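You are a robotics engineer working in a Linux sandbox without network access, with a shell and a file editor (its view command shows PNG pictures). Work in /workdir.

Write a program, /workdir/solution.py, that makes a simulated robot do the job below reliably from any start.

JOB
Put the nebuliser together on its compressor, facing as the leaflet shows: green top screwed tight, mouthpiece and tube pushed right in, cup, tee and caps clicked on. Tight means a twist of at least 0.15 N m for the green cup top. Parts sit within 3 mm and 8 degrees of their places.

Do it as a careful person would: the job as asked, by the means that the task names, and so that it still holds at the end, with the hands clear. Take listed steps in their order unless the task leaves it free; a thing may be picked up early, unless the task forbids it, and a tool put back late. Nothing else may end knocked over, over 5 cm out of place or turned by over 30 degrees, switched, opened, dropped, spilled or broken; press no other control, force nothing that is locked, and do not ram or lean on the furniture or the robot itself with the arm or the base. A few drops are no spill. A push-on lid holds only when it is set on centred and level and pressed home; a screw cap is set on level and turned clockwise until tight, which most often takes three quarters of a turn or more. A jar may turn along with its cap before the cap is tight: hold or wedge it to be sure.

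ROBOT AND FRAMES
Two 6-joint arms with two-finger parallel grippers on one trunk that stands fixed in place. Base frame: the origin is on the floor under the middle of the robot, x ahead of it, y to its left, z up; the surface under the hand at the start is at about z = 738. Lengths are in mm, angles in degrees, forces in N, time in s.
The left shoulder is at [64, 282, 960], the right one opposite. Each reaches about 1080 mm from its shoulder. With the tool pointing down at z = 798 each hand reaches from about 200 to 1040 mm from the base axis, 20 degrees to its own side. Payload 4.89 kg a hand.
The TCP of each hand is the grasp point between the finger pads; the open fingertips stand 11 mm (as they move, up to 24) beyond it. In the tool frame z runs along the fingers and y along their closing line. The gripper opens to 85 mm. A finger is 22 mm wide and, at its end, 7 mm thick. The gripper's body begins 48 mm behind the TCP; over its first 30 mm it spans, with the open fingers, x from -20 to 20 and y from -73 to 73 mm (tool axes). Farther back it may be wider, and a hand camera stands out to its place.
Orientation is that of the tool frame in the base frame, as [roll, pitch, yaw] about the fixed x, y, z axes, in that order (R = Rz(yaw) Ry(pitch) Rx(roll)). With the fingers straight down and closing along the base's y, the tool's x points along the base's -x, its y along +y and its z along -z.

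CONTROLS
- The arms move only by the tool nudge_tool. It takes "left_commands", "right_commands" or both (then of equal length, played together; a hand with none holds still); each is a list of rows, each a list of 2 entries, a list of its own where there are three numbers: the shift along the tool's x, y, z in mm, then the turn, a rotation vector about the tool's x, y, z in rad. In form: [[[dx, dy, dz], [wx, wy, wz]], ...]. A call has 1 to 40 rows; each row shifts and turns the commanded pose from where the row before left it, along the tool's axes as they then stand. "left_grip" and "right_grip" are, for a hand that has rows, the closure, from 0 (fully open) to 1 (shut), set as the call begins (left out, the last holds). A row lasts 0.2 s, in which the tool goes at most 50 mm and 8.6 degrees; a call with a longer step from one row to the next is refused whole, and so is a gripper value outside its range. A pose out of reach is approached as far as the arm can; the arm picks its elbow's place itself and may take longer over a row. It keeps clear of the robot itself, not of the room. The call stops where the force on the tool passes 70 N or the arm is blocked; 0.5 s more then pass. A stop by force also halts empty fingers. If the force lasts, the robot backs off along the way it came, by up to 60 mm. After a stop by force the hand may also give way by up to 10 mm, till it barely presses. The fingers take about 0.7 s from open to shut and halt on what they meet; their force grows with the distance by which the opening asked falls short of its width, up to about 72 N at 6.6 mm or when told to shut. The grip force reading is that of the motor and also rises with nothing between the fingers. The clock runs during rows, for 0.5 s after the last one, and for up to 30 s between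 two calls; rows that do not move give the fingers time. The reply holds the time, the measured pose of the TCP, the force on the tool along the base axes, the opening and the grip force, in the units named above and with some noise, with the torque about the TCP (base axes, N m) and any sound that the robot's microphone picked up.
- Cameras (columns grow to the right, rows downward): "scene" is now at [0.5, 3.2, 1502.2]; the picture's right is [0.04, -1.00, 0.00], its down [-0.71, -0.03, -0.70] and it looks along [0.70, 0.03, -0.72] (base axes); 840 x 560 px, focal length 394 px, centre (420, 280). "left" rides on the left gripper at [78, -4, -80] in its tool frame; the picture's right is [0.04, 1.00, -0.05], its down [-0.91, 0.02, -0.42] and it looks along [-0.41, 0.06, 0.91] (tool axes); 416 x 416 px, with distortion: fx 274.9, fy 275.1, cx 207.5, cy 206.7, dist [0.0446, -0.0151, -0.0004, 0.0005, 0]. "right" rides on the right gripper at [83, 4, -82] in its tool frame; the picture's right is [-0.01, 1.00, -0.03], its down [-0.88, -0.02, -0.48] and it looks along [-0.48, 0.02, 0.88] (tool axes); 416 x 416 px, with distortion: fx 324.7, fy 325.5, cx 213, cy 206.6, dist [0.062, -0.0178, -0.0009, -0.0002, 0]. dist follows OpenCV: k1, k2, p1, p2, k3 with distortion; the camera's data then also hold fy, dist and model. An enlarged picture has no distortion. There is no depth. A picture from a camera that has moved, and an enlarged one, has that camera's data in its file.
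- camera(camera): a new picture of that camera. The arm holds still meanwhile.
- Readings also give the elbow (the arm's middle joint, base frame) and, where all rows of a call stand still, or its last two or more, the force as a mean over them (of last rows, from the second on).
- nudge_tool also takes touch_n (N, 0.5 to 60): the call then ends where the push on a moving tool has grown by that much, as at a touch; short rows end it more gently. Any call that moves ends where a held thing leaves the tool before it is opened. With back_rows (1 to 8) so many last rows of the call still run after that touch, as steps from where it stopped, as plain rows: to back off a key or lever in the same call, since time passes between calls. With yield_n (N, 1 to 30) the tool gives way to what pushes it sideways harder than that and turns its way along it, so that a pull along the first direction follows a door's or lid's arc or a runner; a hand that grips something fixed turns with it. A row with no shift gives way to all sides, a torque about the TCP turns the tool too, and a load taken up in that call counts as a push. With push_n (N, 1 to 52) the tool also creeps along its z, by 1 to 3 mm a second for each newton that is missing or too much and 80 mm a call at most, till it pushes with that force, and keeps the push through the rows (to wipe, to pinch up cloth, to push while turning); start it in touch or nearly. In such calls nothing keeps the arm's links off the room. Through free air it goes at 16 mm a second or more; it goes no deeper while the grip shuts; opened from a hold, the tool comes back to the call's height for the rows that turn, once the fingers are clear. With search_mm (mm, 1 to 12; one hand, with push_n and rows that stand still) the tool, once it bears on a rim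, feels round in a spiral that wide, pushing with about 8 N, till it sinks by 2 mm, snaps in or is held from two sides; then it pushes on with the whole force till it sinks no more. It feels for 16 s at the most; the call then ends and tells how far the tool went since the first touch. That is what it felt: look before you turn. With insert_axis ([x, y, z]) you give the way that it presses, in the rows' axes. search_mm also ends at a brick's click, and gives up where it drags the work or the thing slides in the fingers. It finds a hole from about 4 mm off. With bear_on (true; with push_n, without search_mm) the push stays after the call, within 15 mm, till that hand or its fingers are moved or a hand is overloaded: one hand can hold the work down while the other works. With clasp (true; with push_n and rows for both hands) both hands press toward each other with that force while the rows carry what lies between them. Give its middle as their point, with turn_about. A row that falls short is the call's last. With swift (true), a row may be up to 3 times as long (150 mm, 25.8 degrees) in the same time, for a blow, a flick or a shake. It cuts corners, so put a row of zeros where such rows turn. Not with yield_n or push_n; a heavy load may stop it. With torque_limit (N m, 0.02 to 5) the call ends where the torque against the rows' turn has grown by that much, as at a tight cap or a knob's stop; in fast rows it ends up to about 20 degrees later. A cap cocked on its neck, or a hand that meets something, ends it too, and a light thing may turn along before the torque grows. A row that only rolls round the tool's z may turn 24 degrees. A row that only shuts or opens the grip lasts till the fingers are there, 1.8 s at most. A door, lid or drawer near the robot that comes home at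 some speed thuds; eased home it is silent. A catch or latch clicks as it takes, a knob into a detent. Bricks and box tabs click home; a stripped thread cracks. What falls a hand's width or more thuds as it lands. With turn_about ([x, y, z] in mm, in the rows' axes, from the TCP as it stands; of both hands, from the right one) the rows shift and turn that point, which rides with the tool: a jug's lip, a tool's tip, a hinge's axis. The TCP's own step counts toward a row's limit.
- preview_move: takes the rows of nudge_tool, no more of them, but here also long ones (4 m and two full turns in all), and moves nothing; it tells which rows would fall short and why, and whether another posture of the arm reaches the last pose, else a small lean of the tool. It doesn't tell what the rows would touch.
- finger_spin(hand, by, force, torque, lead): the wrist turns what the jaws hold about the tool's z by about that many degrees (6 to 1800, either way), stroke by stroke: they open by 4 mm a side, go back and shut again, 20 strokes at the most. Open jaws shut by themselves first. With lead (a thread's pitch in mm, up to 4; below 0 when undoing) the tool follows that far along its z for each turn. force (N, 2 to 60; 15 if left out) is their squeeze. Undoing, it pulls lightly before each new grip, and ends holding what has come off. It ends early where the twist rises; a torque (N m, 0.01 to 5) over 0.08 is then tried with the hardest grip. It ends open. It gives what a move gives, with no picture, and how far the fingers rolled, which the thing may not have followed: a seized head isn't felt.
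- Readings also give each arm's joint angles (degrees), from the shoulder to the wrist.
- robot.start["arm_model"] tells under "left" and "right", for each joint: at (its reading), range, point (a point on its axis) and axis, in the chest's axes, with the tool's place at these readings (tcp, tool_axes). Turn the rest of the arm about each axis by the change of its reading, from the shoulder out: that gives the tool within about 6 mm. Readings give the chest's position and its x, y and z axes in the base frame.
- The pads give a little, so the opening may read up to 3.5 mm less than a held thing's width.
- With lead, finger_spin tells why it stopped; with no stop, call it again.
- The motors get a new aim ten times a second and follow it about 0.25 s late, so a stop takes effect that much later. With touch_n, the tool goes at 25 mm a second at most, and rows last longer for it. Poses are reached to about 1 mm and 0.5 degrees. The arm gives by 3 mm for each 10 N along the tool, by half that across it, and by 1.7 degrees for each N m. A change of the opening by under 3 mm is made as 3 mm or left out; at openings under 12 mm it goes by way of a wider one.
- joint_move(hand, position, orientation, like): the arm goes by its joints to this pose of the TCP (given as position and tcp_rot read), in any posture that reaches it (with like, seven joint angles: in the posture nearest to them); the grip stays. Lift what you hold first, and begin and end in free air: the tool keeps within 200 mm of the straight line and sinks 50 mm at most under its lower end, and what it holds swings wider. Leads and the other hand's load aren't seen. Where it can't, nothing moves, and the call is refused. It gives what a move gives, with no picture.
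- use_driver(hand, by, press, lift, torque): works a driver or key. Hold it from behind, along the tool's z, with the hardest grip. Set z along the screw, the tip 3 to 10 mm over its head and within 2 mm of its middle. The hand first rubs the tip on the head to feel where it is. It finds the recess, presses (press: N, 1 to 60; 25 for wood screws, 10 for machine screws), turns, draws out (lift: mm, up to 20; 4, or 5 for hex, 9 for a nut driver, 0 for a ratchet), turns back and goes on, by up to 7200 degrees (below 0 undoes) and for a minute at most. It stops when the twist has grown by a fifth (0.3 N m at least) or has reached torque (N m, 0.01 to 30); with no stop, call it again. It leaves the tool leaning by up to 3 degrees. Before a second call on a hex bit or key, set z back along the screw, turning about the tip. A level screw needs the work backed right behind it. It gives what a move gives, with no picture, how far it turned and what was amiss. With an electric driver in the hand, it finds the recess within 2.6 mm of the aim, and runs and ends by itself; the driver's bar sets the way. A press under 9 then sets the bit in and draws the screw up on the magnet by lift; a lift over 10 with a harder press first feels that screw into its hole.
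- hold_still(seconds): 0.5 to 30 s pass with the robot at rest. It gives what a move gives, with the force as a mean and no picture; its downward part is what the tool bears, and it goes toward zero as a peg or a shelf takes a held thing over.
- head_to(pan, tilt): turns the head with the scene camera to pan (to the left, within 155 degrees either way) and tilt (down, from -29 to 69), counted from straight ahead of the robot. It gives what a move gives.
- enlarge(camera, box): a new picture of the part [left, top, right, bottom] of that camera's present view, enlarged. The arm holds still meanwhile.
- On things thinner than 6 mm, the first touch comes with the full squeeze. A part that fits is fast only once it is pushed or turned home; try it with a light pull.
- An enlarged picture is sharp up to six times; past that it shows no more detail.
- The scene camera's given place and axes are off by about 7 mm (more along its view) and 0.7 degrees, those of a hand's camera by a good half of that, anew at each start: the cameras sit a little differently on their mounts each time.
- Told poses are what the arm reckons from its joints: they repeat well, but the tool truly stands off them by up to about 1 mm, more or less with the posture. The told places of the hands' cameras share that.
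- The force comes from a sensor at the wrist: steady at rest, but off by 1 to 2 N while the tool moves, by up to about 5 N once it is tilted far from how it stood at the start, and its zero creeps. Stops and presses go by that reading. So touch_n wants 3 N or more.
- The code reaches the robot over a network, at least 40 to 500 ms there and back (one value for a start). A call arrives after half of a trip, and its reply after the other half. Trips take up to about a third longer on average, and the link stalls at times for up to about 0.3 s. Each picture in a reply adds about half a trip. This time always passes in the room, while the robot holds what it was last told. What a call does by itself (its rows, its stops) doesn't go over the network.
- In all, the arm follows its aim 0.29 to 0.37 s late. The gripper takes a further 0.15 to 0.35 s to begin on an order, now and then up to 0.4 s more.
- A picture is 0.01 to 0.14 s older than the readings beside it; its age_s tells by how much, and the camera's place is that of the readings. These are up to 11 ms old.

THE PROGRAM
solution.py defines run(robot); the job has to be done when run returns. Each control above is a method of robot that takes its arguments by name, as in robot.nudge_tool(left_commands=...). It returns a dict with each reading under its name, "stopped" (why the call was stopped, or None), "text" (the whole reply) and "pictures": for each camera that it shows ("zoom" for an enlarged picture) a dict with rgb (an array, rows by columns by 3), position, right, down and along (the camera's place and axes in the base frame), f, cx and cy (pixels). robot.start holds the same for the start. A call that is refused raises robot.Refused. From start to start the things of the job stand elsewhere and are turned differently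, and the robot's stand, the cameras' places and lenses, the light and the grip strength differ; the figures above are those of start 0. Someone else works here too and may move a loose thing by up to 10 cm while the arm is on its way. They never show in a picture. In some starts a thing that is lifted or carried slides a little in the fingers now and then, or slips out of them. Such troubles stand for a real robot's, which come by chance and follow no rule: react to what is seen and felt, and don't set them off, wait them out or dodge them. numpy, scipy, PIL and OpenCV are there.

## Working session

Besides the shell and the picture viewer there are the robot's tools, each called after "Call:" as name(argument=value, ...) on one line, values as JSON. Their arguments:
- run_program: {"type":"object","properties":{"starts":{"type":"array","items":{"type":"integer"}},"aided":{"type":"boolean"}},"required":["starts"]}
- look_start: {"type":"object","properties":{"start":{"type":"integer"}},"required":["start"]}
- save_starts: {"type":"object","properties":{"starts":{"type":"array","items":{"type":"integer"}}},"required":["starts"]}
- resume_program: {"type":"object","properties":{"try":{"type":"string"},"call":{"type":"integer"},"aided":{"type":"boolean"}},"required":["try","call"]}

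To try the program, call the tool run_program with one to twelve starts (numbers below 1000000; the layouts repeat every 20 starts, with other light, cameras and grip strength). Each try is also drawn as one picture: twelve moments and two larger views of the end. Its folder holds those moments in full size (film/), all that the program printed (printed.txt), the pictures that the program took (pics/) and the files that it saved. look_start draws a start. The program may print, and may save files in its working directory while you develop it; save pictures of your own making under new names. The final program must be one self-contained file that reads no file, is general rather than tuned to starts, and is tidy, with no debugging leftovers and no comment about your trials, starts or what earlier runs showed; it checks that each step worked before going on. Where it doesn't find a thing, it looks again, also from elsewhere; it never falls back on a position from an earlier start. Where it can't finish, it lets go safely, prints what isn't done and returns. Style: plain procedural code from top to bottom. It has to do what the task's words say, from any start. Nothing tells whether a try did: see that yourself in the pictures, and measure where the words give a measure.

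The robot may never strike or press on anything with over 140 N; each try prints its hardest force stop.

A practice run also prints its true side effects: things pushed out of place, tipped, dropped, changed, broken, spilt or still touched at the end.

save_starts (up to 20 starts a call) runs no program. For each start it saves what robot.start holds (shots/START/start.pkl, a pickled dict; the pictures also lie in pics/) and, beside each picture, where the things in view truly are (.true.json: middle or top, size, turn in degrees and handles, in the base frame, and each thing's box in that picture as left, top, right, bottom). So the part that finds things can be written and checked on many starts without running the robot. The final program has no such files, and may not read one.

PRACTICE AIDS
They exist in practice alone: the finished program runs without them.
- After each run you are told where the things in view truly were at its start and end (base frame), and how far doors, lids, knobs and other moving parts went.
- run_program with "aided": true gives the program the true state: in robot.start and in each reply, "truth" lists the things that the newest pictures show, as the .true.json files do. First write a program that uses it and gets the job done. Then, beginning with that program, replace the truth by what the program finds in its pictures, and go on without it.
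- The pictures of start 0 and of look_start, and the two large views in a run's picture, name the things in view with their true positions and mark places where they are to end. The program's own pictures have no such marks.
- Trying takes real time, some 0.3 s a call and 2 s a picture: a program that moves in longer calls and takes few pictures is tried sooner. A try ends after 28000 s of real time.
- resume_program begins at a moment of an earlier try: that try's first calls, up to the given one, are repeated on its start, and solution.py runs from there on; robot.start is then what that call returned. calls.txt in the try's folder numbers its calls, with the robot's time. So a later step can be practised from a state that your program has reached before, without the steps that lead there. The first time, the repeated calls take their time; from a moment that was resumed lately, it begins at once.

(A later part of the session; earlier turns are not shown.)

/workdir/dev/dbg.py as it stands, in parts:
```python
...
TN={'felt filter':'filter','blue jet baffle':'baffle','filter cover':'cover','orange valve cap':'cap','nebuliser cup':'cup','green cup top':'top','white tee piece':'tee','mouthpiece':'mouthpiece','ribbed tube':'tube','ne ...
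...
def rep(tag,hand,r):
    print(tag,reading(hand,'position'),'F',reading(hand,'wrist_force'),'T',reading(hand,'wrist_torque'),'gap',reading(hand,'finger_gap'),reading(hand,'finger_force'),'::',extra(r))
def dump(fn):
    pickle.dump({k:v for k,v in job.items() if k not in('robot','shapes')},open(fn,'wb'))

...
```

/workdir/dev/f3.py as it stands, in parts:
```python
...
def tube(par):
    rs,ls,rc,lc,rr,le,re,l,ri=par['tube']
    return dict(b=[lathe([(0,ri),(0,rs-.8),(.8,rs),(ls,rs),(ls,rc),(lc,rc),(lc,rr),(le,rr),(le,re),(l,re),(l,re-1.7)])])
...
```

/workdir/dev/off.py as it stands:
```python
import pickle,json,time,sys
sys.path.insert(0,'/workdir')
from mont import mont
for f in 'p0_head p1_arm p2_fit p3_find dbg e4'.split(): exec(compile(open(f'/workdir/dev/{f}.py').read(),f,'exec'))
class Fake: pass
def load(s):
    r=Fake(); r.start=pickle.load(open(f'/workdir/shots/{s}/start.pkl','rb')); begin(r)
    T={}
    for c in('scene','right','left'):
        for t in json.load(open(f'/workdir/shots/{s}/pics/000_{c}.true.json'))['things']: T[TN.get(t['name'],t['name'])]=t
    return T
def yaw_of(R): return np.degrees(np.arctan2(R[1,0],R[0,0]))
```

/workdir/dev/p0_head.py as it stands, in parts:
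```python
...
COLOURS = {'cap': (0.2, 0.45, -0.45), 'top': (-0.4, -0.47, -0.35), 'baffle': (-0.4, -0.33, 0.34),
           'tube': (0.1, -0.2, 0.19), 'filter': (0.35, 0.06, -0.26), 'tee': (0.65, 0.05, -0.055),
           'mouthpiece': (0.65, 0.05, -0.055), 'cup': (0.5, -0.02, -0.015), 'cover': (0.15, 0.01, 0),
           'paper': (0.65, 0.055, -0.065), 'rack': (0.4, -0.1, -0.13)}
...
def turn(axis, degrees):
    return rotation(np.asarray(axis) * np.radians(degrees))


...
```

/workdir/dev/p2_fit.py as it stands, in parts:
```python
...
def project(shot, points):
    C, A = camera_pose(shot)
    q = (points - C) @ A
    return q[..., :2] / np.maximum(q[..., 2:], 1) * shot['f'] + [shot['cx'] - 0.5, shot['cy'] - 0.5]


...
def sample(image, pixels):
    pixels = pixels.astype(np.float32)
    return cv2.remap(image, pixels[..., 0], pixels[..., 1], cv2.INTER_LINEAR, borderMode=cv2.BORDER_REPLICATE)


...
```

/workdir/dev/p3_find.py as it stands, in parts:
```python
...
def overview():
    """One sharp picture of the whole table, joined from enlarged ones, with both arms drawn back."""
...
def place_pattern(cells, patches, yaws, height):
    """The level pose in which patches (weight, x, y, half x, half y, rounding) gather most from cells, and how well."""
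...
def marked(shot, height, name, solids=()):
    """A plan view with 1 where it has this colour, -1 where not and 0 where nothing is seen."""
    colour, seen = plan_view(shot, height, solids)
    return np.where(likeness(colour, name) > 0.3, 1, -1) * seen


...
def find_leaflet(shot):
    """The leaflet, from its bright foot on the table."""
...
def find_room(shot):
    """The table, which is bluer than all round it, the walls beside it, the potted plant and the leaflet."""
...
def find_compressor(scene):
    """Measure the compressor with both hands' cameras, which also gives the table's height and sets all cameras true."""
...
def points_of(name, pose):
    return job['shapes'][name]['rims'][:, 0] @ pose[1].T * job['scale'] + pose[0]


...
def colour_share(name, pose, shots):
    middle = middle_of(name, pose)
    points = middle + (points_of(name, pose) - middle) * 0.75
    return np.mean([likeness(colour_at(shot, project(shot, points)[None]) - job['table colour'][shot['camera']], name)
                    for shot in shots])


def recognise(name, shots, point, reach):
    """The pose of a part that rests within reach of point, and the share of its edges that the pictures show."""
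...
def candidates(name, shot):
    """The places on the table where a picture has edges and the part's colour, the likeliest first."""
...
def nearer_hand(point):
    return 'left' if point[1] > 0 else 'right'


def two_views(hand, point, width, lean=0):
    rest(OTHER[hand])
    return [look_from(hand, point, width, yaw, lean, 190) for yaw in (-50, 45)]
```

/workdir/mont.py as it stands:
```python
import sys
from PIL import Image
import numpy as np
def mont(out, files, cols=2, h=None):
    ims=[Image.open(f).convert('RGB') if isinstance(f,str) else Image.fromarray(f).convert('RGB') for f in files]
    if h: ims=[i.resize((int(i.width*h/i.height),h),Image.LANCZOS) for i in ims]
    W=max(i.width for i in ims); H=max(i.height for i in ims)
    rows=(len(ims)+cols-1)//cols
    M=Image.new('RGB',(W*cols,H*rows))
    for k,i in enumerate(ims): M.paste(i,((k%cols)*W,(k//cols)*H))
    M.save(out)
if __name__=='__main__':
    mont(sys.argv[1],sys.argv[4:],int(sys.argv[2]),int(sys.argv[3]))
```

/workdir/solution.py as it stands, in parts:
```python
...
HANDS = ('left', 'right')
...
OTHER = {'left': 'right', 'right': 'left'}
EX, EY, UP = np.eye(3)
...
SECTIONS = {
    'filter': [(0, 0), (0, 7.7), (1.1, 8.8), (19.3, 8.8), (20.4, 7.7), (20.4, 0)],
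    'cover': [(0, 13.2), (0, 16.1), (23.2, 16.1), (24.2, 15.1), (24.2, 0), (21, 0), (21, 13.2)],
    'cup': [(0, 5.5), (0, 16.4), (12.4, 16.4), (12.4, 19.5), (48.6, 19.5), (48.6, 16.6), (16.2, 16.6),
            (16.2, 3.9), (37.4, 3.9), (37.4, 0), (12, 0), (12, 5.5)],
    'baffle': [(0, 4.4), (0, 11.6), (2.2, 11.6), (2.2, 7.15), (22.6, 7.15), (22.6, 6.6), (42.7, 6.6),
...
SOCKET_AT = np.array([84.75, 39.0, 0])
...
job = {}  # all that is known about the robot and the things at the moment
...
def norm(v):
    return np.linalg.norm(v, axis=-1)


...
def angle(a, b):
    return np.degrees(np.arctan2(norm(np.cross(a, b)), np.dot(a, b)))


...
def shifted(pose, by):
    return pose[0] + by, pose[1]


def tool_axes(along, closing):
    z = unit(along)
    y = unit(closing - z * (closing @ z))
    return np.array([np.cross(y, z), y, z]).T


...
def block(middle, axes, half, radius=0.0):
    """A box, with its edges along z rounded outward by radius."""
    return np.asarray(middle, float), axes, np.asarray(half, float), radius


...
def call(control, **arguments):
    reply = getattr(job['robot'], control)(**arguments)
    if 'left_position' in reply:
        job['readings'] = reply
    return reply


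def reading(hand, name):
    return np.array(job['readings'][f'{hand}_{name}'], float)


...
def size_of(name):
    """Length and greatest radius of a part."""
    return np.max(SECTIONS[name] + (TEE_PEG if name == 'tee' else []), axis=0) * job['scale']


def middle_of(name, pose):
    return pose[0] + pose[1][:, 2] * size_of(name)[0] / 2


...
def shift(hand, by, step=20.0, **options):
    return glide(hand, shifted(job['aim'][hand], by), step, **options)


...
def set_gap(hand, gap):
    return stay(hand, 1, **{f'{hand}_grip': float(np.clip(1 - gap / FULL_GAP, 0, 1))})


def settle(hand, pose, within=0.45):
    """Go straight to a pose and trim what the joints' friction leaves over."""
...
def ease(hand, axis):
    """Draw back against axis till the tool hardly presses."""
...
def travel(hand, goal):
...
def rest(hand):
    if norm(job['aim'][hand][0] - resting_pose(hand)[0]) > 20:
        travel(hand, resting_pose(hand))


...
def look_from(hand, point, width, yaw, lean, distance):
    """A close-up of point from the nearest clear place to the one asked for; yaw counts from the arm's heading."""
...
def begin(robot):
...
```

View /tmp/m.png

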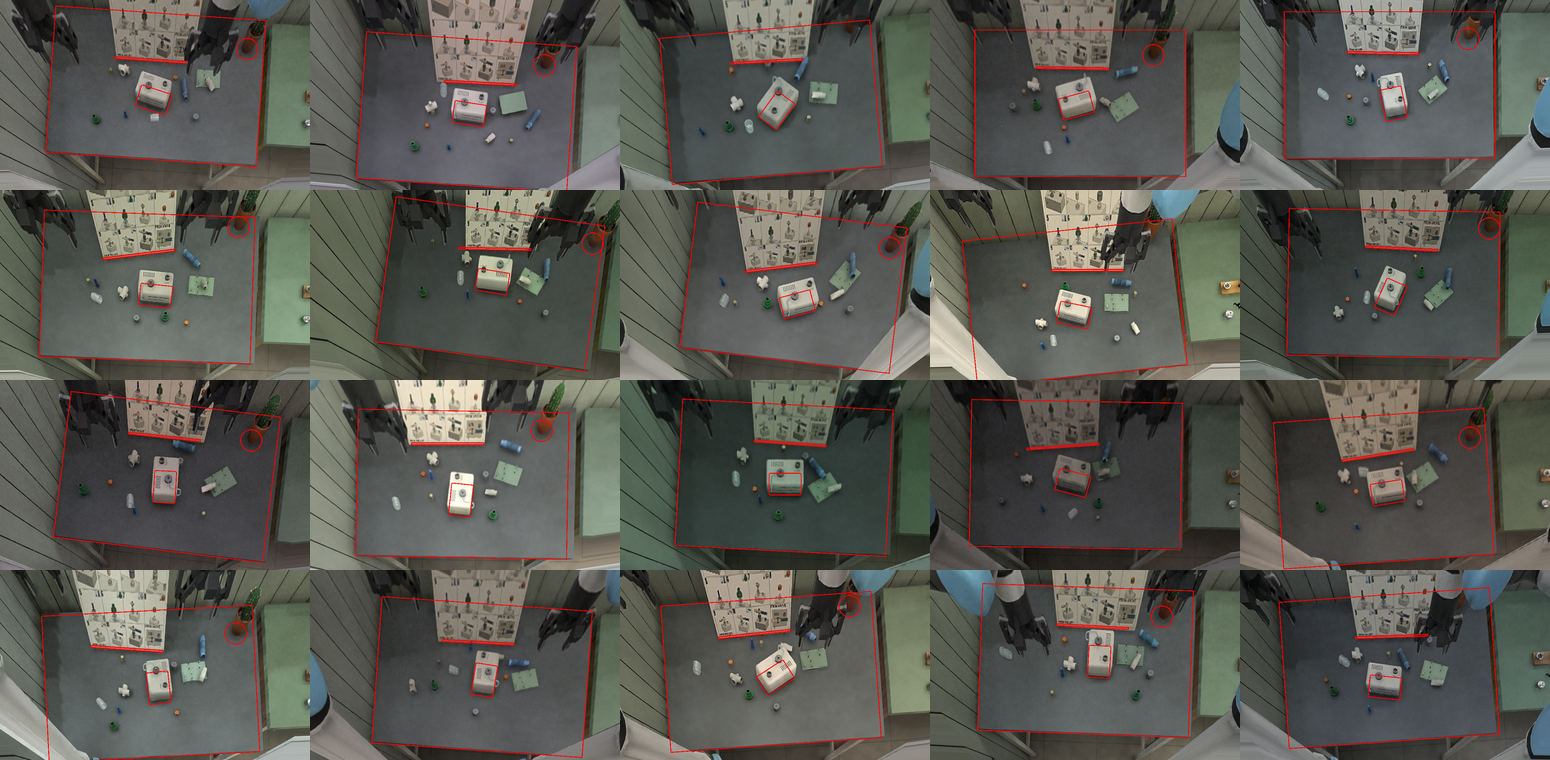

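```bash
cd /workdir && cat >> dev/p3_find.py <<'E'
def foot_of(name, pose):
    return np.r_[middle_of(name, pose)[:2], points_of(name, pose)[:, 2].min()]


def examine(name, point, reach):
    """Look closely for a part near point, and note its pose if it is there."""
    length, radius = size_of(name)
    shots = two_views(nearer_hand(point), point + UP * 15, np.hypot(length, 2 * radius) + 2 * reach + 15)
    pose, share = recognise(name, shots, point, reach)
    if share > 0.5:
        job['poses'][name] = pose
    return share > 0.5


def locate(name, shot):
    sightings = sorted((recognise(name, [shot], point, 12 + size_of(name)[0] / 4) for point in candidates(name, shot)),
                       key=lambda sighting: -sighting[1])
    return any(share > 0.25 and examine(name, foot_of(name, pose), 18) for pose, share in sightings[:3])


def wide_view(point):
    hand = nearer_hand(point)
    rest(OTHER[hand])
    return look_from(hand, np.r_[point[:2], job['table']], 480, 0, -15, 400)


E
cat >> dev/dbg.py <<'E'

SAVED=[]
def slim(s): return {k:(np.clip(v,0,255).astype('u1') if k=='rgb' else v) for k,v in s.items() if k!='log'}
def fat(s): return dict(s,log=cv2.GaussianBlur(np.log(s['rgb'].astype(np.float32) + 20), (0, 0), 1.0))
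def tilt_yaw(R): return round(angle(R[:,2],UP)),round(np.degrees(np.arctan2(R[1,0],R[0,0])))
def wrap(fn,after):
    f=globals()[fn]
    def g(*a,**k):
        t=_time.process_time(); r=f(*a,**k); after(r,_time.process_time()-t,*a,**k); return r
    globals()[fn]=g
def _rec(r,t,name,shots,point,reach):
    print('   rec',name,shots[0]['camera'],len(shots),point.round(),'->',middle_of(name,r[0]).round(1),tilt_yaw(r[0][1]),'%.2f col %.2f %.1fs'%(r[1],colour_share(name,r[0],shots),t))
    if len(shots)>1: SAVED.append(('rec',name,[slim(s) for s in shots],point,reach,r))
wrap('recognise',_rec)
wrap('overview',lambda r,t:SAVED.append(('scene',slim(r))))
wrap('wide_view',lambda r,t,p:SAVED.append(('wide',slim(r))))
def _cal(r,t,shots,sp): print('cal %.2f %.1fs'%(r,t),'%.4f'%job['scale'],job['poses']['compressor'][0],*[job['camera error'][h]*[1,1,1,57,57,57] for h in HANDS]); SAVED.append(('cal',[slim(s) for s in shots]))
wrap('calibrate',_cal)
E
cat > dev/e8.py <<'E'
def run(robot):
    import sys; sys.stdout=open('log.txt','w',buffering=1)
    try: run2(robot)
    finally: job['saved']=SAVED; dump('job.pkl')
def run2(robot):
    begin(robot); job['room']['table']=block([700,0,job['table']-50],np.eye(3),[900,900,50])
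    call('head_to',pan=0,tilt=48)
    scene=overview(); find_room(scene); find_compressor(scene); find_room(scene)
    L=job['room']['leaflet']; print('leaflet',L[0],tilt_yaw(L[1])); wide=wide_view(L[0]-L[1][:,2]*158-EX*40); find_leaflet(wide)
    L=job['room']['leaflet']; print('leaflet',L[0],tilt_yaw(L[1]),'table',job['table'])
    for n in COLOURS:
        if n in SECTIONS: print(n,locate(n,scene) or locate(n,wide))
    T={TN.get(t['name'],t['name']):t for t in call('camera',camera='scene')['truth']+robot.start['truth']}; job['truth']=T
    for n in SECTIONS:
        if n in job['poses']: print('ERR',n,middle_of(n,job['poses'][n])-T[n]['centre'],T[n]['tilt'],T[n]['yaw'],tilt_yaw(job['poses'][n][1]))
    s=job['scale']; (P,R),m=place_pattern(marked(scene,3,'rack'),[(2,0,0,73*s,53.5*s,0),(-1,0,0,73*s+10,53.5*s+10,0)],range(-180,0,2),0)
    print('rack',P,tilt_yaw(R),m); SAVED.append(('rack',(P,R),[slim(x) for x in two_views(nearer_hand(P),P,200)]))
    if PUSH:
        h='left'; rest('right'); set_gap(h,0); C=job['poses']['compressor']; a=C[1][:,0]
        g=(C[0]+C[1]@SOCKET_AT*s-a*(12.5*s+15)+UP*27,tool_axes(-UP,C[1][:,1]*np.sign(C[1][1,1])))
        travel(h,shifted(g,UP*40)); settle(h,g)
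        for i in range(12):
            rep('push',h,shift(h,a*1.2,1))
            if norm(reading(h,'wrist_force'))>45: break
        ease(h,a); shift(h,UP*50)
PUSH=True
E
cat > b.sh <<'E'
cd /workdir; cat dev/p[0-9]_*.py dev/dbg.py $(for e in "$@"; do echo dev/$e.py; done) > solution.py
E
sh b.sh e4 e8
```

```text
(no output)
```

Call:
run_program(starts=[0,2,6,8], aided=true)

```text
start 0: the program ran to its end; ended at 217 s after 129 calls; force stops 0; side effects: none; picture: runs/016_start0/film.png
truly, at the start (base frame, mm): nebuliser compressor middle [735.0, -4.0, 781.0], turned -109.0 degrees; felt filter middle [886.0, 236.0, 747.0], turned -35.0 degrees; blue jet baffle middle [629.0, 154.0, 759.0], turned -164.0 degrees; mouthpiece middle [805.0, -335.0, 754.0], turned 44.0 degrees; ribbed tube middle [781.0, -188.0, 750.0], turned 7.0 degrees; filter cover middle [615.0, -249.0, 749.0], turned 155.0 degrees; nebuliser cup middle [609.0, -12.0, 756.0], turned 95.0 degrees; green cup top middle [605.0, 326.0, 756.0], turned -103.0 degrees; white tee piece middle [892.0, 160.0, 751.0], turned 73.0 degrees; orange valve cap middle [852.0, -136.0, 744.0], turned 153.0 degrees
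truly, at the end (base frame, mm): nebuliser compressor middle [732.0, -11.0, 781.0], turned -110.0 degrees; felt filter middle [886.0, 236.0, 747.0], turned -35.0 degrees; blue jet baffle middle [629.0, 154.0, 759.0], turned -164.0 degrees; mouthpiece middle [805.0, -335.0, 754.0], turned 44.0 degrees; ribbed tube middle [781.0, -188.0, 750.0], turned 7.0 degrees; filter cover middle [615.0, -249.0, 749.0], turned 155.0 degrees; nebuliser cup middle [609.0, -12.0, 756.0], turned 95.0 degrees; green cup top middle [605.0, 326.0, 756.0], turned -103.0 degrees; white tee piece middle [892.0, 160.0, 751.0], turned 73.0 degrees; orange valve cap middle [852.0, -136.0, 744.0], turned 153.0 degrees; nebuliser leaflet middle [1053.0, -19.0, 875.0], turned -94.0 degrees; drying rack middle [851.0, -331.0, 746.0], turned -94.0 degrees

start 2: the program ran to its end; ended at 204 s after 129 calls; force stops 0; side effects: none; picture: runs/016_start2/film.png
truly, at the start (base frame, mm): nebuliser compressor middle [647.0, -8.0, 791.0], turned 143.0 degrees; felt filter middle [587.0, -193.0, 754.0], turned -42.0 degrees; blue jet baffle middle [506.0, 406.0, 767.0], turned -29.0 degrees; mouthpiece middle [708.0, -248.0, 762.0], turned -95.0 degrees; ribbed tube middle [860.0, -153.0, 757.0], turned 153.0 degrees; filter cover middle [879.0, 35.0, 756.0], turned -10.0 degrees; nebuliser cup middle [527.0, 139.0, 769.0], turned -82.0 degrees; green cup top middle [541.0, 256.0, 763.0], turned 28.0 degrees; white tee piece middle [661.0, 212.0, 758.0], turned -58.0 degrees; orange valve cap middle [859.0, 242.0, 749.0], turned -177.0 degrees; drying rack middle [736.0, -282.0, 751.0], turned -95.0 degrees
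truly, at the end (base frame, mm): nebuliser compressor middle [642.0, -6.0, 791.0], turned 141.0 degrees; felt filter middle [587.0, -193.0, 754.0], turned -42.0 degrees; blue jet baffle middle [506.0, 406.0, 767.0], turned -29.0 degrees; mouthpiece middle [708.0, -248.0, 762.0], turned -95.0 degrees; ribbed tube middle [860.0, -153.0, 757.0], turned 153.0 degrees; nebuliser cup middle [527.0, 139.0, 769.0], turned -82.0 degrees; green cup top middle [541.0, 256.0, 763.0], turned 28.0 degrees; white tee piece middle [661.0, 212.0, 758.0], turned -58.0 degrees; orange valve cap middle [859.0, 242.0, 749.0], turned -177.0 degrees; drying rack middle [736.0, -282.0, 751.0], turned -95.0 degrees; nebuliser leaflet middle [1006.0, 26.0, 873.0], turned -87.0 degrees

start 6: the program crashed; ended at 212 s after 103 calls; force stops 0; side effects: none; picture: runs/016_start6/film.png
truly, at the start (base frame, mm): nebuliser compressor middle [771.0, -146.0, 791.0], turned 84.0 degrees; felt filter middle [957.0, 197.0, 758.0], turned 169.0 degrees; blue jet baffle middle [661.0, -4.0, 769.0], turned 2.0 degrees; mouthpiece middle [746.0, -324.0, 765.0], turned -119.0 degrees; ribbed tube middle [808.0, -444.0, 763.0], turned -4.0 degrees; filter cover middle [568.0, -439.0, 760.0], turned -55.0 degrees; nebuliser cup middle [751.0, 38.0, 767.0], turned 180.0 degrees; green cup top middle [675.0, 247.0, 766.0], turned -43.0 degrees; white tee piece middle [864.0, 7.0, 762.0], turned 4.0 degrees; orange valve cap middle [637.0, -299.0, 754.0], turned 157.0 degrees; drying rack middle [757.0, -362.0, 756.0], turned -119.0 degrees
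truly, at the end (base frame, mm): nebuliser compressor middle [771.0, -146.0, 791.0], turned 84.0 degrees; felt filter middle [957.0, 197.0, 758.0], turned 169.0 degrees; blue jet baffle middle [661.0, -4.0, 769.0], turned 2.0 degrees; mouthpiece middle [746.0, -324.0, 765.0], turned -119.0 degrees; ribbed tube middle [808.0, -444.0, 763.0], turned -4.0 degrees; filter cover middle [568.0, -439.0, 760.0], turned -55.0 degrees; nebuliser cup middle [751.0, 38.0, 767.0], turned 180.0 degrees; green cup top middle [675.0, 247.0, 766.0], turned -43.0 degrees; white tee piece middle [864.0, 7.0, 762.0], turned 4.0 degrees; orange valve cap middle [637.0, -299.0, 754.0], turned 157.0 degrees
Traceback (most recent call last):
  File "solution.py", line 1004, in run
    try: run2(robot)
         ~~~~^^^^^^^
  File "solution.py", line 1018, in run2
    print('rack',P,tilt_yaw(R),m); SAVED.append(('rack',(P,R),[slim(x) for x in two_views(nearer_hand(P),P,200)]))
                                                                                ~~~~~~~~~^^^^^^^^^^^^^^^^^^^^^^
  File "solution.py", line 856, in two_views
    return [look_from(hand, point, width, yaw, lean, 190) for yaw in (-50, 45)]
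            ~~~~~~~~~^^^^^^^^^^^^^^^^^^^^^^^^^^^^^^^^^^^^
  File "solution.py", line 593, in look_from
    raise Setback(f'the {hand} camera gets no view')
<run_path>.Setback: the left camera gets no view

start 8: the program ran to its end; ended at 239 s after 130 calls; force stops 0; side effects: none; picture: runs/016_start8/film.png
truly, at the start (base frame, mm): nebuliser compressor middle [613.0, 59.0, 776.0], turned -106.0 degrees; felt filter middle [722.0, -305.0, 742.0], turned 88.0 degrees; blue jet baffle middle [416.0, 234.0, 754.0], turned 174.0 degrees; mouthpiece middle [518.0, -302.0, 744.0], turned 38.0 degrees; ribbed tube middle [790.0, -225.0, 745.0], turned 84.0 degrees; filter cover middle [455.0, -192.0, 744.0], turned -128.0 degrees; nebuliser cup middle [447.0, 173.0, 751.0], turned 8.0 degrees; green cup top middle [762.0, 103.0, 750.0], turned -3.0 degrees; white tee piece middle [551.0, 244.0, 746.0], turned 81.0 degrees; orange valve cap middle [781.0, 345.0, 738.0], turned 76.0 degrees; drying rack middle [678.0, -197.0, 740.0], turned -92.0 degrees
truly, at the end (base frame, mm): nebuliser compressor middle [613.0, 52.0, 776.0], turned -107.0 degrees; felt filter middle [722.0, -305.0, 742.0], turned 88.0 degrees; blue jet baffle middle [416.0, 234.0, 754.0], turned 174.0 degrees; mouthpiece middle [518.0, -302.0, 744.0], turned 38.0 degrees; ribbed tube middle [790.0, -225.0, 745.0], turned 84.0 degrees; filter cover middle [455.0, -192.0, 744.0], turned -128.0 degrees; nebuliser cup middle [447.0, 173.0, 751.0], turned 8.0 degrees; green cup top middle [762.0, 103.0, 750.0], turned -3.0 degrees; white tee piece middle [551.0, 244.0, 746.0], turned 81.0 degrees; orange valve cap middle [781.0, 345.0, 738.0], turned 76.0 degrees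; drying rack middle [678.0, -197.0, 740.0], turned -92.0 degrees; nebuliser leaflet middle [966.0, -30.0, 864.0], turned -90.0 degrees
```

```bash
cd /workdir; for s in 0 2 6 8; do echo == $s; grep -E '^(cal|leaflet|rack)|False' runs/016_start$s/log.txt | cut -c1-150; grep ERR runs/016_start$s/log.txt | cut -d']' -f1 | cut -c5- | tr -s ' ' | paste -s; grep push runs/016_start$s/log.txt | sed 's/.*F \(\[[^]]*\]\).*/\1/' | tail -7| paste -s; done; grep -E 'rec|OFF' runs/016_start0/log.txt | cut -c1-130
```

```text
== 0
cal 0.69 0.7s 0.9482 [739.02  19.   803.99] [-0.43  1.2  -4.08  0.29 -0.24 -0.06] [ 0.96 -4.55  2.71 -0.42 -0.08 -0.42]
leaflet [1068.04   -4.44  865.9 ] (35, -4)
leaflet [1050.14   -0.83  865.9 ] (35, -3) table 737.6209502616522
rack [ 862.   -334.    737.62] (0, -94) 0.6792858
filter [-0.16 -0. -0.1 	cover [-0.47 -0.43 -0.21	cup [ 0.2 0.07 -0.3 	baffle [ 0.19 0.16 -0.85	top [-0.07 0.36 -0. 	tee [-0.35 0.33 -0.11	cap [-0.27 -0.06 -0.78	mouthpiece [ 0.05 -0.55 -0.75	tube [-0.29 0.29 -0.42
[-1.1  5.   0.5]	[-1.   8.   2.3]	[ 0.4 -0.7 -0.4]	[ 0.5 -0.5 -0.1]	[ 1.4  1.2 -0.5]	[0.  2.9 0.3]	[0.9 6.1 1.4]
== 2
cal 0.66 0.7s 1.0770 [670.24 -20.15 818.39] [ 3.16  0.59  0.47  0.54 -0.56 -0.1 ] [-1.27 -1.54 -1.75  0.69  0.29 -0.01]
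leaflet [1018.14   48.83  871.28] (35, 3)
leaflet [1006.14   40.83  871.28] (35, 3) table 743.0024724877533
rack [ 548. -726.  743.] (0, -174) 0.6916473
filter [-0.42 -0.14 -0.39	cover [-0.27 0.2 -0.62	cup [ 0.29 -0.64 -0.57	baffle [ 0.29 -0.58 0.46	top [-0.1 -0.28 0.71	tee [-0.33 -0.09 0.33	cap [-0. -0.39 0.35	mouthpiece [-0.63 0.91 0.38	tube [-0.12 0.17 -0.09
[ 6.4 -6.5 -0.1]	[ 8.8 -7.4 -0.4]	[ 9.4 -7.   0. ]	[10.3 -8.3 -0.2]	[10.4 -7.9  0.4]	[10.3 -7.7  0.1]	[10.3 -8.2  0.1]
== 6
cal 0.74 0.8s 0.9597 [ 772.42 -169.3   815.77] [-0.25 -0.95  0.94  0.33 -0.31  0.02] [ 0.82 -1.58 -1.89 -0.05 -0.03 -0.07]
leaflet [1042.25 -193.61  876.87] (35, -1)
leaflet [1028.26 -188.    876.87] (35, 0) table 748.5937898233858
rack [406.   644.   748.59] (0, -126) 0.68844575
filter [ 0.29 0.09 -0.14	cover [-0.39 0.07 0.76	cup [ 0.32 0.01 -0.02	baffle [0.1 0.54 1.72	top [0.32 0.29 0.81	tee [ 0.38 -0.37 -0.19	cap [-0.19 0.47 0.87	mouthpiece [0.13 0.25 1.15	tube [-0.09 0.3 1.18

== 8
cal 0.67 0.8s 0.9647 [616.14  82.54 799.55] [-3.15 -0.22 -2.09 -0.32  0.34 -0.07] [ 2.85 -1.59  4.04  0.34 -0.38 -0.02]
leaflet [984.26 -20.   860.3 ] (35, 0)
leaflet [964.26 -46.   860.3 ] (35, 0) table 732.0197539760686
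rack [ 690.   -200.    732.02] (0, -90) 0.889496
filter [-0.52 -0.35 0.14	cover [-0.22 -0.25 0.27	cup [-0.07 -0.24 -0.51	baffle [-0.3 -0.58 -0.37	top [ 0.01 -0.68 0.28	tee [ 0.15 -0.61 -0.47	cap [ 0.54 -0.3 -0.66	mouthpiece [-0.08 -0.57 0.31	tube [ 0.09 -0.78 -0.33
[1.5 5.  0.1]	[1.4 5.3 0.1]	[1.6 4.6 0.1]	[1.4 4.8 0.2]	[0.8 5.6 1.7]	[1.3 5.7 0.6]	[0.7 6.3 0.6]
   rec cap scene 1 [ 864. -138.  738.] -> [ 862.7 -137.8  743.6] (0, 0) 0.73 col 0.54 0.1s
   rec cap scene 1 [902. 236. 738.] -> [898.8 235.4 748.2] (90, -151) 0.18 col 0.09 0.1s
   rec cap scene 1 [ 844. -130.  738.] -> [ 856.2 -136.7  748.2] (90, -100) 0.66 col 0.46 0.1s
   rec cap right 2 [ 863. -138.  738.] -> [ 851.7 -136.1  743.2] (2, -1) 0.80 col 0.71 0.2s
   rec top scene 1 [610. 322. 738.] -> [615.6 326.2 755.6] (0, -1) 0.67 col 0.65 0.2s
   rec top scene 1 [638. 340. 738.] -> [615.6 326.2 755.6] (0, -1) 0.67 col 0.65 0.2s
   rec top scene 1 [578. 314. 738.] -> [596.9 317.3 755.6] (180, 1) 0.46 col 0.67 0.2s
   rec top scene 1 [602. 290. 738.] -> [596.6 313.6 755.6] (180, 1) 0.44 col 0.63 0.2s
   rec top scene 1 [602. 354. 738.] -> [607.2 331.3 754.7] (117, 165) 0.45 col 0.63 0.2s
   rec top left 2 [616. 326. 738.] -> [604.9 326.4 756. ] (0, -3) 0.73 col 0.51 0.4s
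   rec baffle scene 1 [636. 152. 738.] -> [639.1 153.7 758.8] (0, 0) 0.79 col 0.67 0.1s
   rec baffle scene 1 [ 806. -182.  738.] -> [ 812.8 -178.   746.2] (97, -89) 0.32 col 0.19 0.1s
   rec baffle scene 1 [ 770. -186.  738.] -> [ 753.9 -191.4  746.2] (97, 100) 0.22 col 0.13 0.1s
   rec baffle scene 1 [ 734. -192.  738.] -> [ 753.9 -191.4  746.2] (97, 100) 0.22 col 0.13 0.1s
   rec baffle scene 1 [ 842. -178.  738.] -> [ 830.  -182.8  746.2] (97, -94) 0.31 col 0.17 0.1s
   rec baffle left 2 [639. 154. 738.] -> [629.2 154.2 758.2] (0, -1) 0.78 col 0.68 0.2s
   rec tube scene 1 [ 768. -192.  738.] -> [ 790.3 -189.4  750.1] (90, 97) 0.74 col 0.68 1.0s
   rec tube scene 1 [ 838. -184.  738.] -> [ 808.  -187.3  750.1] (90, -83) 0.66 col 0.67 1.0s
   rec tube right 2 [ 790. -189.  738.] -> [ 780.7 -187.7  749.6] (90, 97) 0.76 col 0.81 1.3s
   rec filter scene 1 [904. 236. 738.] -> [898.9 235.4 747.3] (0, 0) 0.71 col 0.41 0.1s
   rec filter scene 1 [898. 152. 738.] -> [889.1 168.  746. ] (90, -63) 0.14 col 0.05 0.0s
   rec filter scene 1 [908. 176. 738.] -> [889.2 167.9 746. ] (90, -63) 0.14 col 0.05 0.0s
   rec filter scene 1 [1000. -224.  738.] -> [ 999.4 -210.3  746. ] (90, 177) 0.43 col 0.20 0.0s
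   rec filter scene 1 [1030. -230.  738.] -> [1027.6 -215.8  746. ] (90, 175) 0.10 col 0.04 0.0s
   rec filter scene 1 [926. 154. 738.] -> [914.3 139.4 746. ] (90, 157) 0.29 col 0.14 0.0s
   rec filter left 2 [899. 235. 738.] -> [885.8 236.  746.9] (0, 0) 0.77 col 0.47 0.2s
   rec tee scene 1 [902. 148. 738.] -> [903.8 159.2 751.5] (101, 73) 0.72 col 0.44 0.5s
   rec tee scene 1 [ 800. -340.  738.] -> [ 815.6 -335.3  751.5] (101, 25) 0.40 col 0.34 0.5s
   rec tee scene 1 [922. 186. 738.] -> [903.8 159.2 751.5] (101, 73) 0.71 col 0.44 0.5s
   rec tee scene 1 [ 840. -324.  738.] -> [ 815.  -335.4  751.5] (101, 26) 0.39 col 0.34 0.5s
   rec tee scene 1 [630.  -6. 738.] -> [626.5 -18.7 751.1] (91, -88) 0.24 col 0.15 0.5s
   rec tee scene 1 [1022. -234.  738.] -> [1049.3 -220.   751.1] (91, 76) 0.11 col 0.06 0.5s
   rec tee left 2 [904. 159. 738.] -> [891.6 160.3 750.9] (101, 73) 0.79 col 0.62 1.1s
   rec mouthpiece scene 1 [ 802. -340.  738.] -> [ 814.  -337.   753.8] (110, -45) 0.73 col 0.49 0.3s
   rec mouthpiece scene 1 [ 846. -324.  738.] -> [ 814.  -337.   753.8] (110, -45) 0.74 col 0.49 0.3s
   rec mouthpiece scene 1 [630.  -8. 738.] -> [616.3  -6.  753.9] (78, 1) 0.40 col 0.20 0.4s
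   rec mouthpiece scene 1 [1022. -234.  738.] -> [ 998.3 -208.8  753.9] (78, -10) 0.13 col 0.07 0.3s
   rec mouthpiece scene 1 [1114. -252.  738.] -> [1088.8 -225.8  753.9] (78, -10) 0.35 col 0.18 0.4s
   rec mouthpiece scene 1 [1068. -244.  738.] -> [1095.  -227.   753.9] (78, -11) 0.45 col 0.22 0.4s
OFF left 14 [-1.6  -1.8  -1.52] [ 0.1 -0.2  0.4] [3.0, -19.9, 0.0, 104.3, 84.6, 90.1, 3.4] 
   rec mouthpiece right 2 [ 814. -337.  738.] -> [ 805.  -335.5  753.2] (107, -50) 0.79 col 0.65 0.7s
   rec cup scene 1 [632. -12. 738.] -> [618.  -12.7 756.1] (90, 3) 0.75 col 0.76 0.1s
   rec cup scene 1 [ 630. -252.  738.] -> [ 648.5 -258.5  756.1] (90, -109) 0.24 col 0.20 0.1s
   rec cup scene 1 [598. -30. 738.] -> [618.  -12.7 756.1] (90, 3) 0.75 col 0.76 0.1s
   rec cup scene 1 [600.  10. 738.] -> [618.  -12.7 756.1] (90, 3) 0.75 col 0.76 0.1s
   rec cup right 2 [618. -13. 738.] -> [609.2 -11.9 755.7] (90, 4) 0.75 col 0.83 0.3s
   rec cover scene 1 [ 636. -252.  738.] -> [ 622.8 -250.2  749.1] (0, 155) 0.75 col 0.75 0.1s
   rec cover scene 1 [ 610. -258.  738.] -> [ 622.8 -250.2  749.1] (0, 155) 0.75 col 0.75 0.1s
   rec cover scene 1 [ 618. -232.  738.] -> [ 622.8 -250.2  749.1] (0, 155) 0.75 col 0.75 0.1s
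   rec cover scene 1 [ 810. -252.  738.] -> [ 824.5 -267.6  752.9] (90, 172) 0.01 col 0.01 0.1s
   rec cover scene 1 [ 792. -272.  738.] -> [ 816.8 -267.4  752.9] (90, 169) 0.01 col 0.01 0.1s
   rec cover scene 1 [ 932. -224.  738.] -> [ 959.4 -244.9  752.9] (90, 168) 0.44 col 0.23 0.1s
   rec cover right 2 [ 623. -250.  738.] -> [ 614.5 -249.4  748.8] (0, 155) 0.80 col 0.75 0.3s
OFF left 2 [-1.02 -2.63 -1.  ] [-0.19  0.06 -0.1 ] [25.1, 56.7, 0.0, 51.1, 107.8, 89.8, 96.3] 
OFF left 2 [ 0.67  2.5  -0.1 ] [ 0.19 -0.06  0.  ] [25.2, 56.8, 0.0, 50.9, 107.6, 90.0, 96.5] 
```

```bash
cd /workdir
cat > /tmp/t2.py <<'E'
exec(open('/workdir/dev/off.py').read())
ims=[]
for s,c,yaw in((8,(678,-197),-92),(0,(851,-331),-94)):
    load(s); job.update(pickle.load(open(f'runs/016_start{s}/job.pkl','rb')))
    sh=[x for x in job['saved'] if x[0]=='rack'][0][2]
    u,v=np.meshgrid(np.arange(-80,80,.25),np.arange(60,-60,-.25))
    for k,z in((0,3),(0,16.6),(1,16.6)) if s==8 else ((1,3),):
        X=(np.stack([u,v,0*u+z],-1)*job['scale'])@turn(UP,yaw).T+[*c,job['table']]
        im=sample(sh[k]['rgb'],project(sh[k],X)); im[::40,::4]=(255,0,0); im[::4,::40]=(255,0,0); im[240,:]=im[:,320]=0; ims.append(im)
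mont('/tmp/m.png',ims,2,480)
E
python3 /tmp/t2.py
```

```text
(no output)
```

View /tmp/m.png

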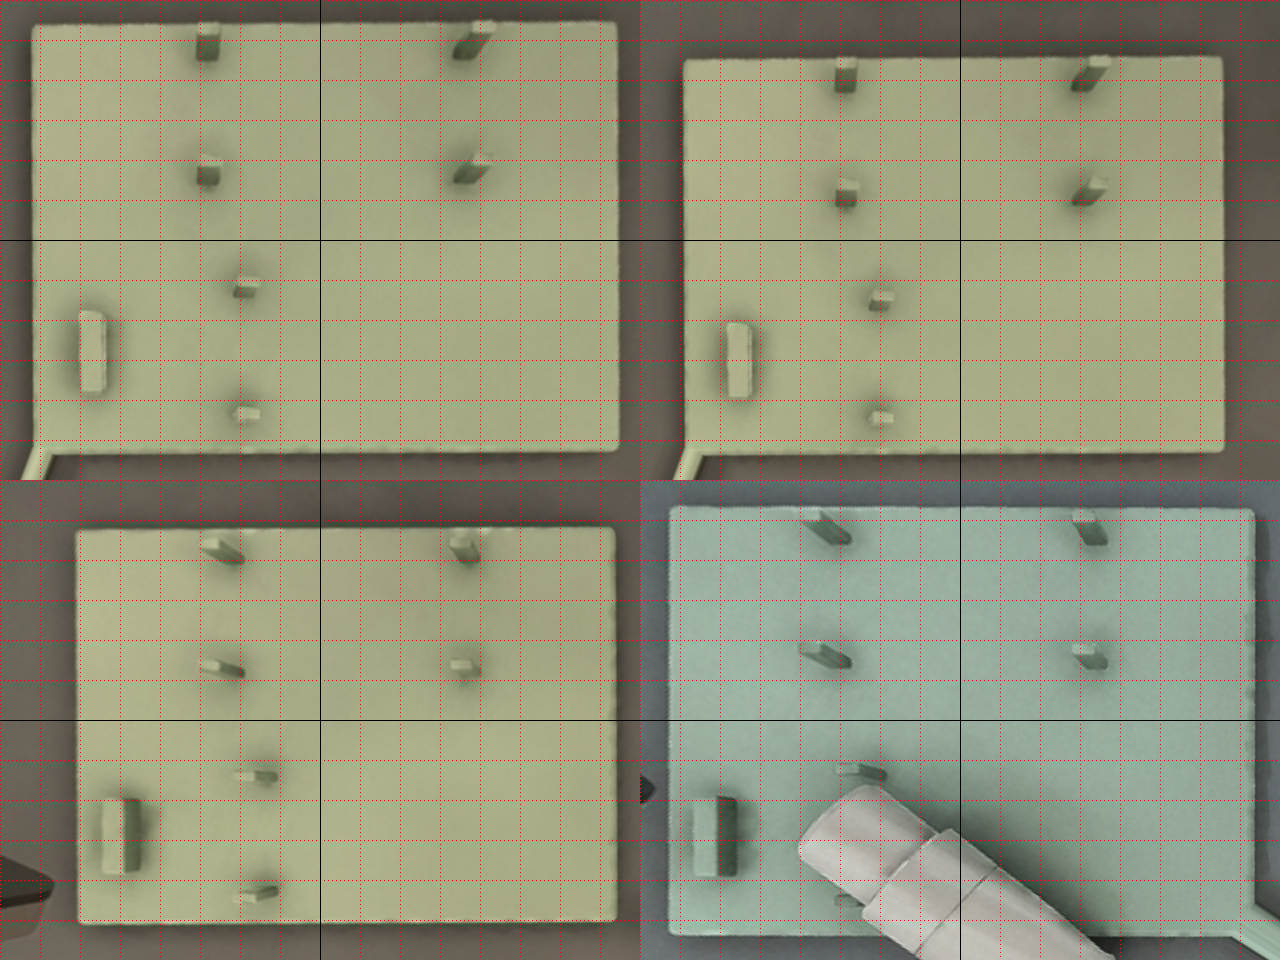

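```bash
cd /workdir && grep -E '^(short|touch|above|.*SEATED)' runs/014_start2/log.txt | sed -E 's/^(short [-0-9.]+|touch|above) \[[^]]*\] F (\[[^]]*\]).*/\1 \2/' | tr -s ' ' | tail -36 | paste - - - - ; python3 -c "
import pickle; print(pickle.load(open('shots/0/start.pkl','rb'))['arm_model']['left']['range'])"
```

```text
short 3.4 [-1.3 -0.4 6.9]	short 3.4 [-1.5 0.1 10.3]	short 3.4 [-1.7 -0.2 14.4]	short 3.4 [-0.4 -0.8 17.7]
short 3.3 [-0.7 -0.8 21.2]	cap SEATED [ -0.04 -0.15 121.62] [-0.01 0. 1. ] 0.7953003432484402	above [ 0.1 -0.4 0. ]	touch [-1.3 0.4 -0.8]
short 10.1 [ 0.5 -1.2 -0.4]	short 9.7 [ 1.9 -2.5 0.4]	short 8.6 [ 2.7 -2.8 0.8]	short 7.6 [ 3.7 -3.5 1.3]
short 7.0 [ 4.1 -3.5 1.1]	short 5.8 [ 4. -3.3 1.1]	short 4.5 [ 4.5 -3.6 1.6]	short 2.9 [ 4.7 -4.6 1.2]
short 1.4 [ 4.9 -4.2 1.1]	short 0.1 [ 5.3 -3.8 1.5]	short -0.8 [ 6. -4.1 1.6]	short -0.9 [ 8.3 -5. 1.3]
mouthpiece SEATED [-14.38 -0.53 102.09] [-1. -0.01 -0.05] 0.5846723662221874	above [ 0. -0.3 -1.1]	touch [-0.1 -1.1 -0.7]	short 14.6 [-2.5 0.5 0.1]
short 14.1 [-2.8 1. 0. ]	short 13.0 [-3.9 2.1 1.2]	short 11.9 [-5.3 2.8 1.5]	short 11.1 [-5.7 4.5 1.6]
short 9.8 [-7.5 5.1 1.9]	short 8.7 [-8.1 5.4 1.8]	short 7.5 [-8.1 5.6 1.8]	short 6.2 [-7.8 6.8 1.9]
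short 5.2 [-8.9 6. 1.5]	short 3.8 [-9.1 6.8 1.4]	short 2.1 [-9.3 6.7 1.8]	tube SEATED [ 17.15 -0.17 102.28] [ 1. -0.01 -0.03] 0.7064288771485069
[[-170.0, 170.0], [-95.0, 112.0], [0.0, 0.0], [2.0, 164.0], [-66.0, 273.0], [-170.0, 170.0], [-175.0, 175.0]]
```

```bash
cd /workdir && ls -la dev && grep -n '^def ' dev/p3_find.py
```

```text
total 128
drwxr-xr-x 2 agent agent  4096 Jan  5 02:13 .
drwxr-xr-x 7 agent agent  4096 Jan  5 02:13 ..
-rw-r--r-- 1 agent agent  2588 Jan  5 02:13 dbg.py
-rw-r--r-- 1 agent agent   926 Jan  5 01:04 e1.py
-rw-r--r-- 1 agent agent  2033 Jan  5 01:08 e2.py
-rw-r--r-- 1 agent agent  1594 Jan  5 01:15 e3.py
-rw-r--r-- 1 agent agent  4899 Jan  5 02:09 e4.py
-rw-r--r-- 1 agent agent  1023 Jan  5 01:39 e5.py
-rw-r--r-- 1 agent agent  3422 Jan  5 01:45 e6.py
-rw-r--r-- 1 agent agent   611 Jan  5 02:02 e7.py
-rw-r--r-- 1 agent agent  1638 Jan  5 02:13 e8.py
-rw-r--r-- 1 agent agent  3758 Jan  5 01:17 f3.py
-rw-r--r-- 1 agent agent  6232 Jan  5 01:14 fitdims.py
-rw-r--r-- 1 agent agent  2212 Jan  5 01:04 lib0.py
-rw-r--r-- 1 agent agent   558 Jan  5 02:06 off.py
-rw-r--r-- 1 agent agent  5478 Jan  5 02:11 p0_head.py
-rw-r--r-- 1 agent agent 10898 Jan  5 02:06 p1_arm.py
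-rw-r--r-- 1 agent agent 12077 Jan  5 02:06 p2_fit.py
-rw-r--r-- 1 agent agent 13094 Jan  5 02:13 p3_find.py
-rw-r--r-- 1 agent agent   562 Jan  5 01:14 par.pkl
-rw-r--r-- 1 agent agent   562 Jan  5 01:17 par2.pkl
-rw-r--r-- 1 agent agent  3207 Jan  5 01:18 par3.pkl
3:def overview():
21:def covered(shot, solids):
34:def on_table(points):
39:def colour_at(shot, pixels):
43:def plan_view(shot, height, solids=()):
54:def likeness(colour, name):
60:def place_pattern(cells, patches, yaws, height):
76:def marked(shot, height, name, solids=()):
82:def contrast(shot, channel, enough):
89:def find_leaflet(shot):
98:def find_room(shot):
115:def standing_about():
119:def spot_compressor(shot):
133:def find_compressor(scene):
152:def edge_maps(shot, point, half):
163:def points_of(name, pose):
167:def set_on(name, R, point):
173:def resting_turns(name):
180:def colour_share(name, pose, shots):
187:def recognise(name, shots, point, reach):
211:def candidates(name, shot):
230:def nearer_hand(point):
234:def two_views(hand, point, width, lean=0):
239:def foot_of(name, pose):
243:def examine(name, point, reach):
253:def locate(name, shot):
259:def wide_view(point):
```

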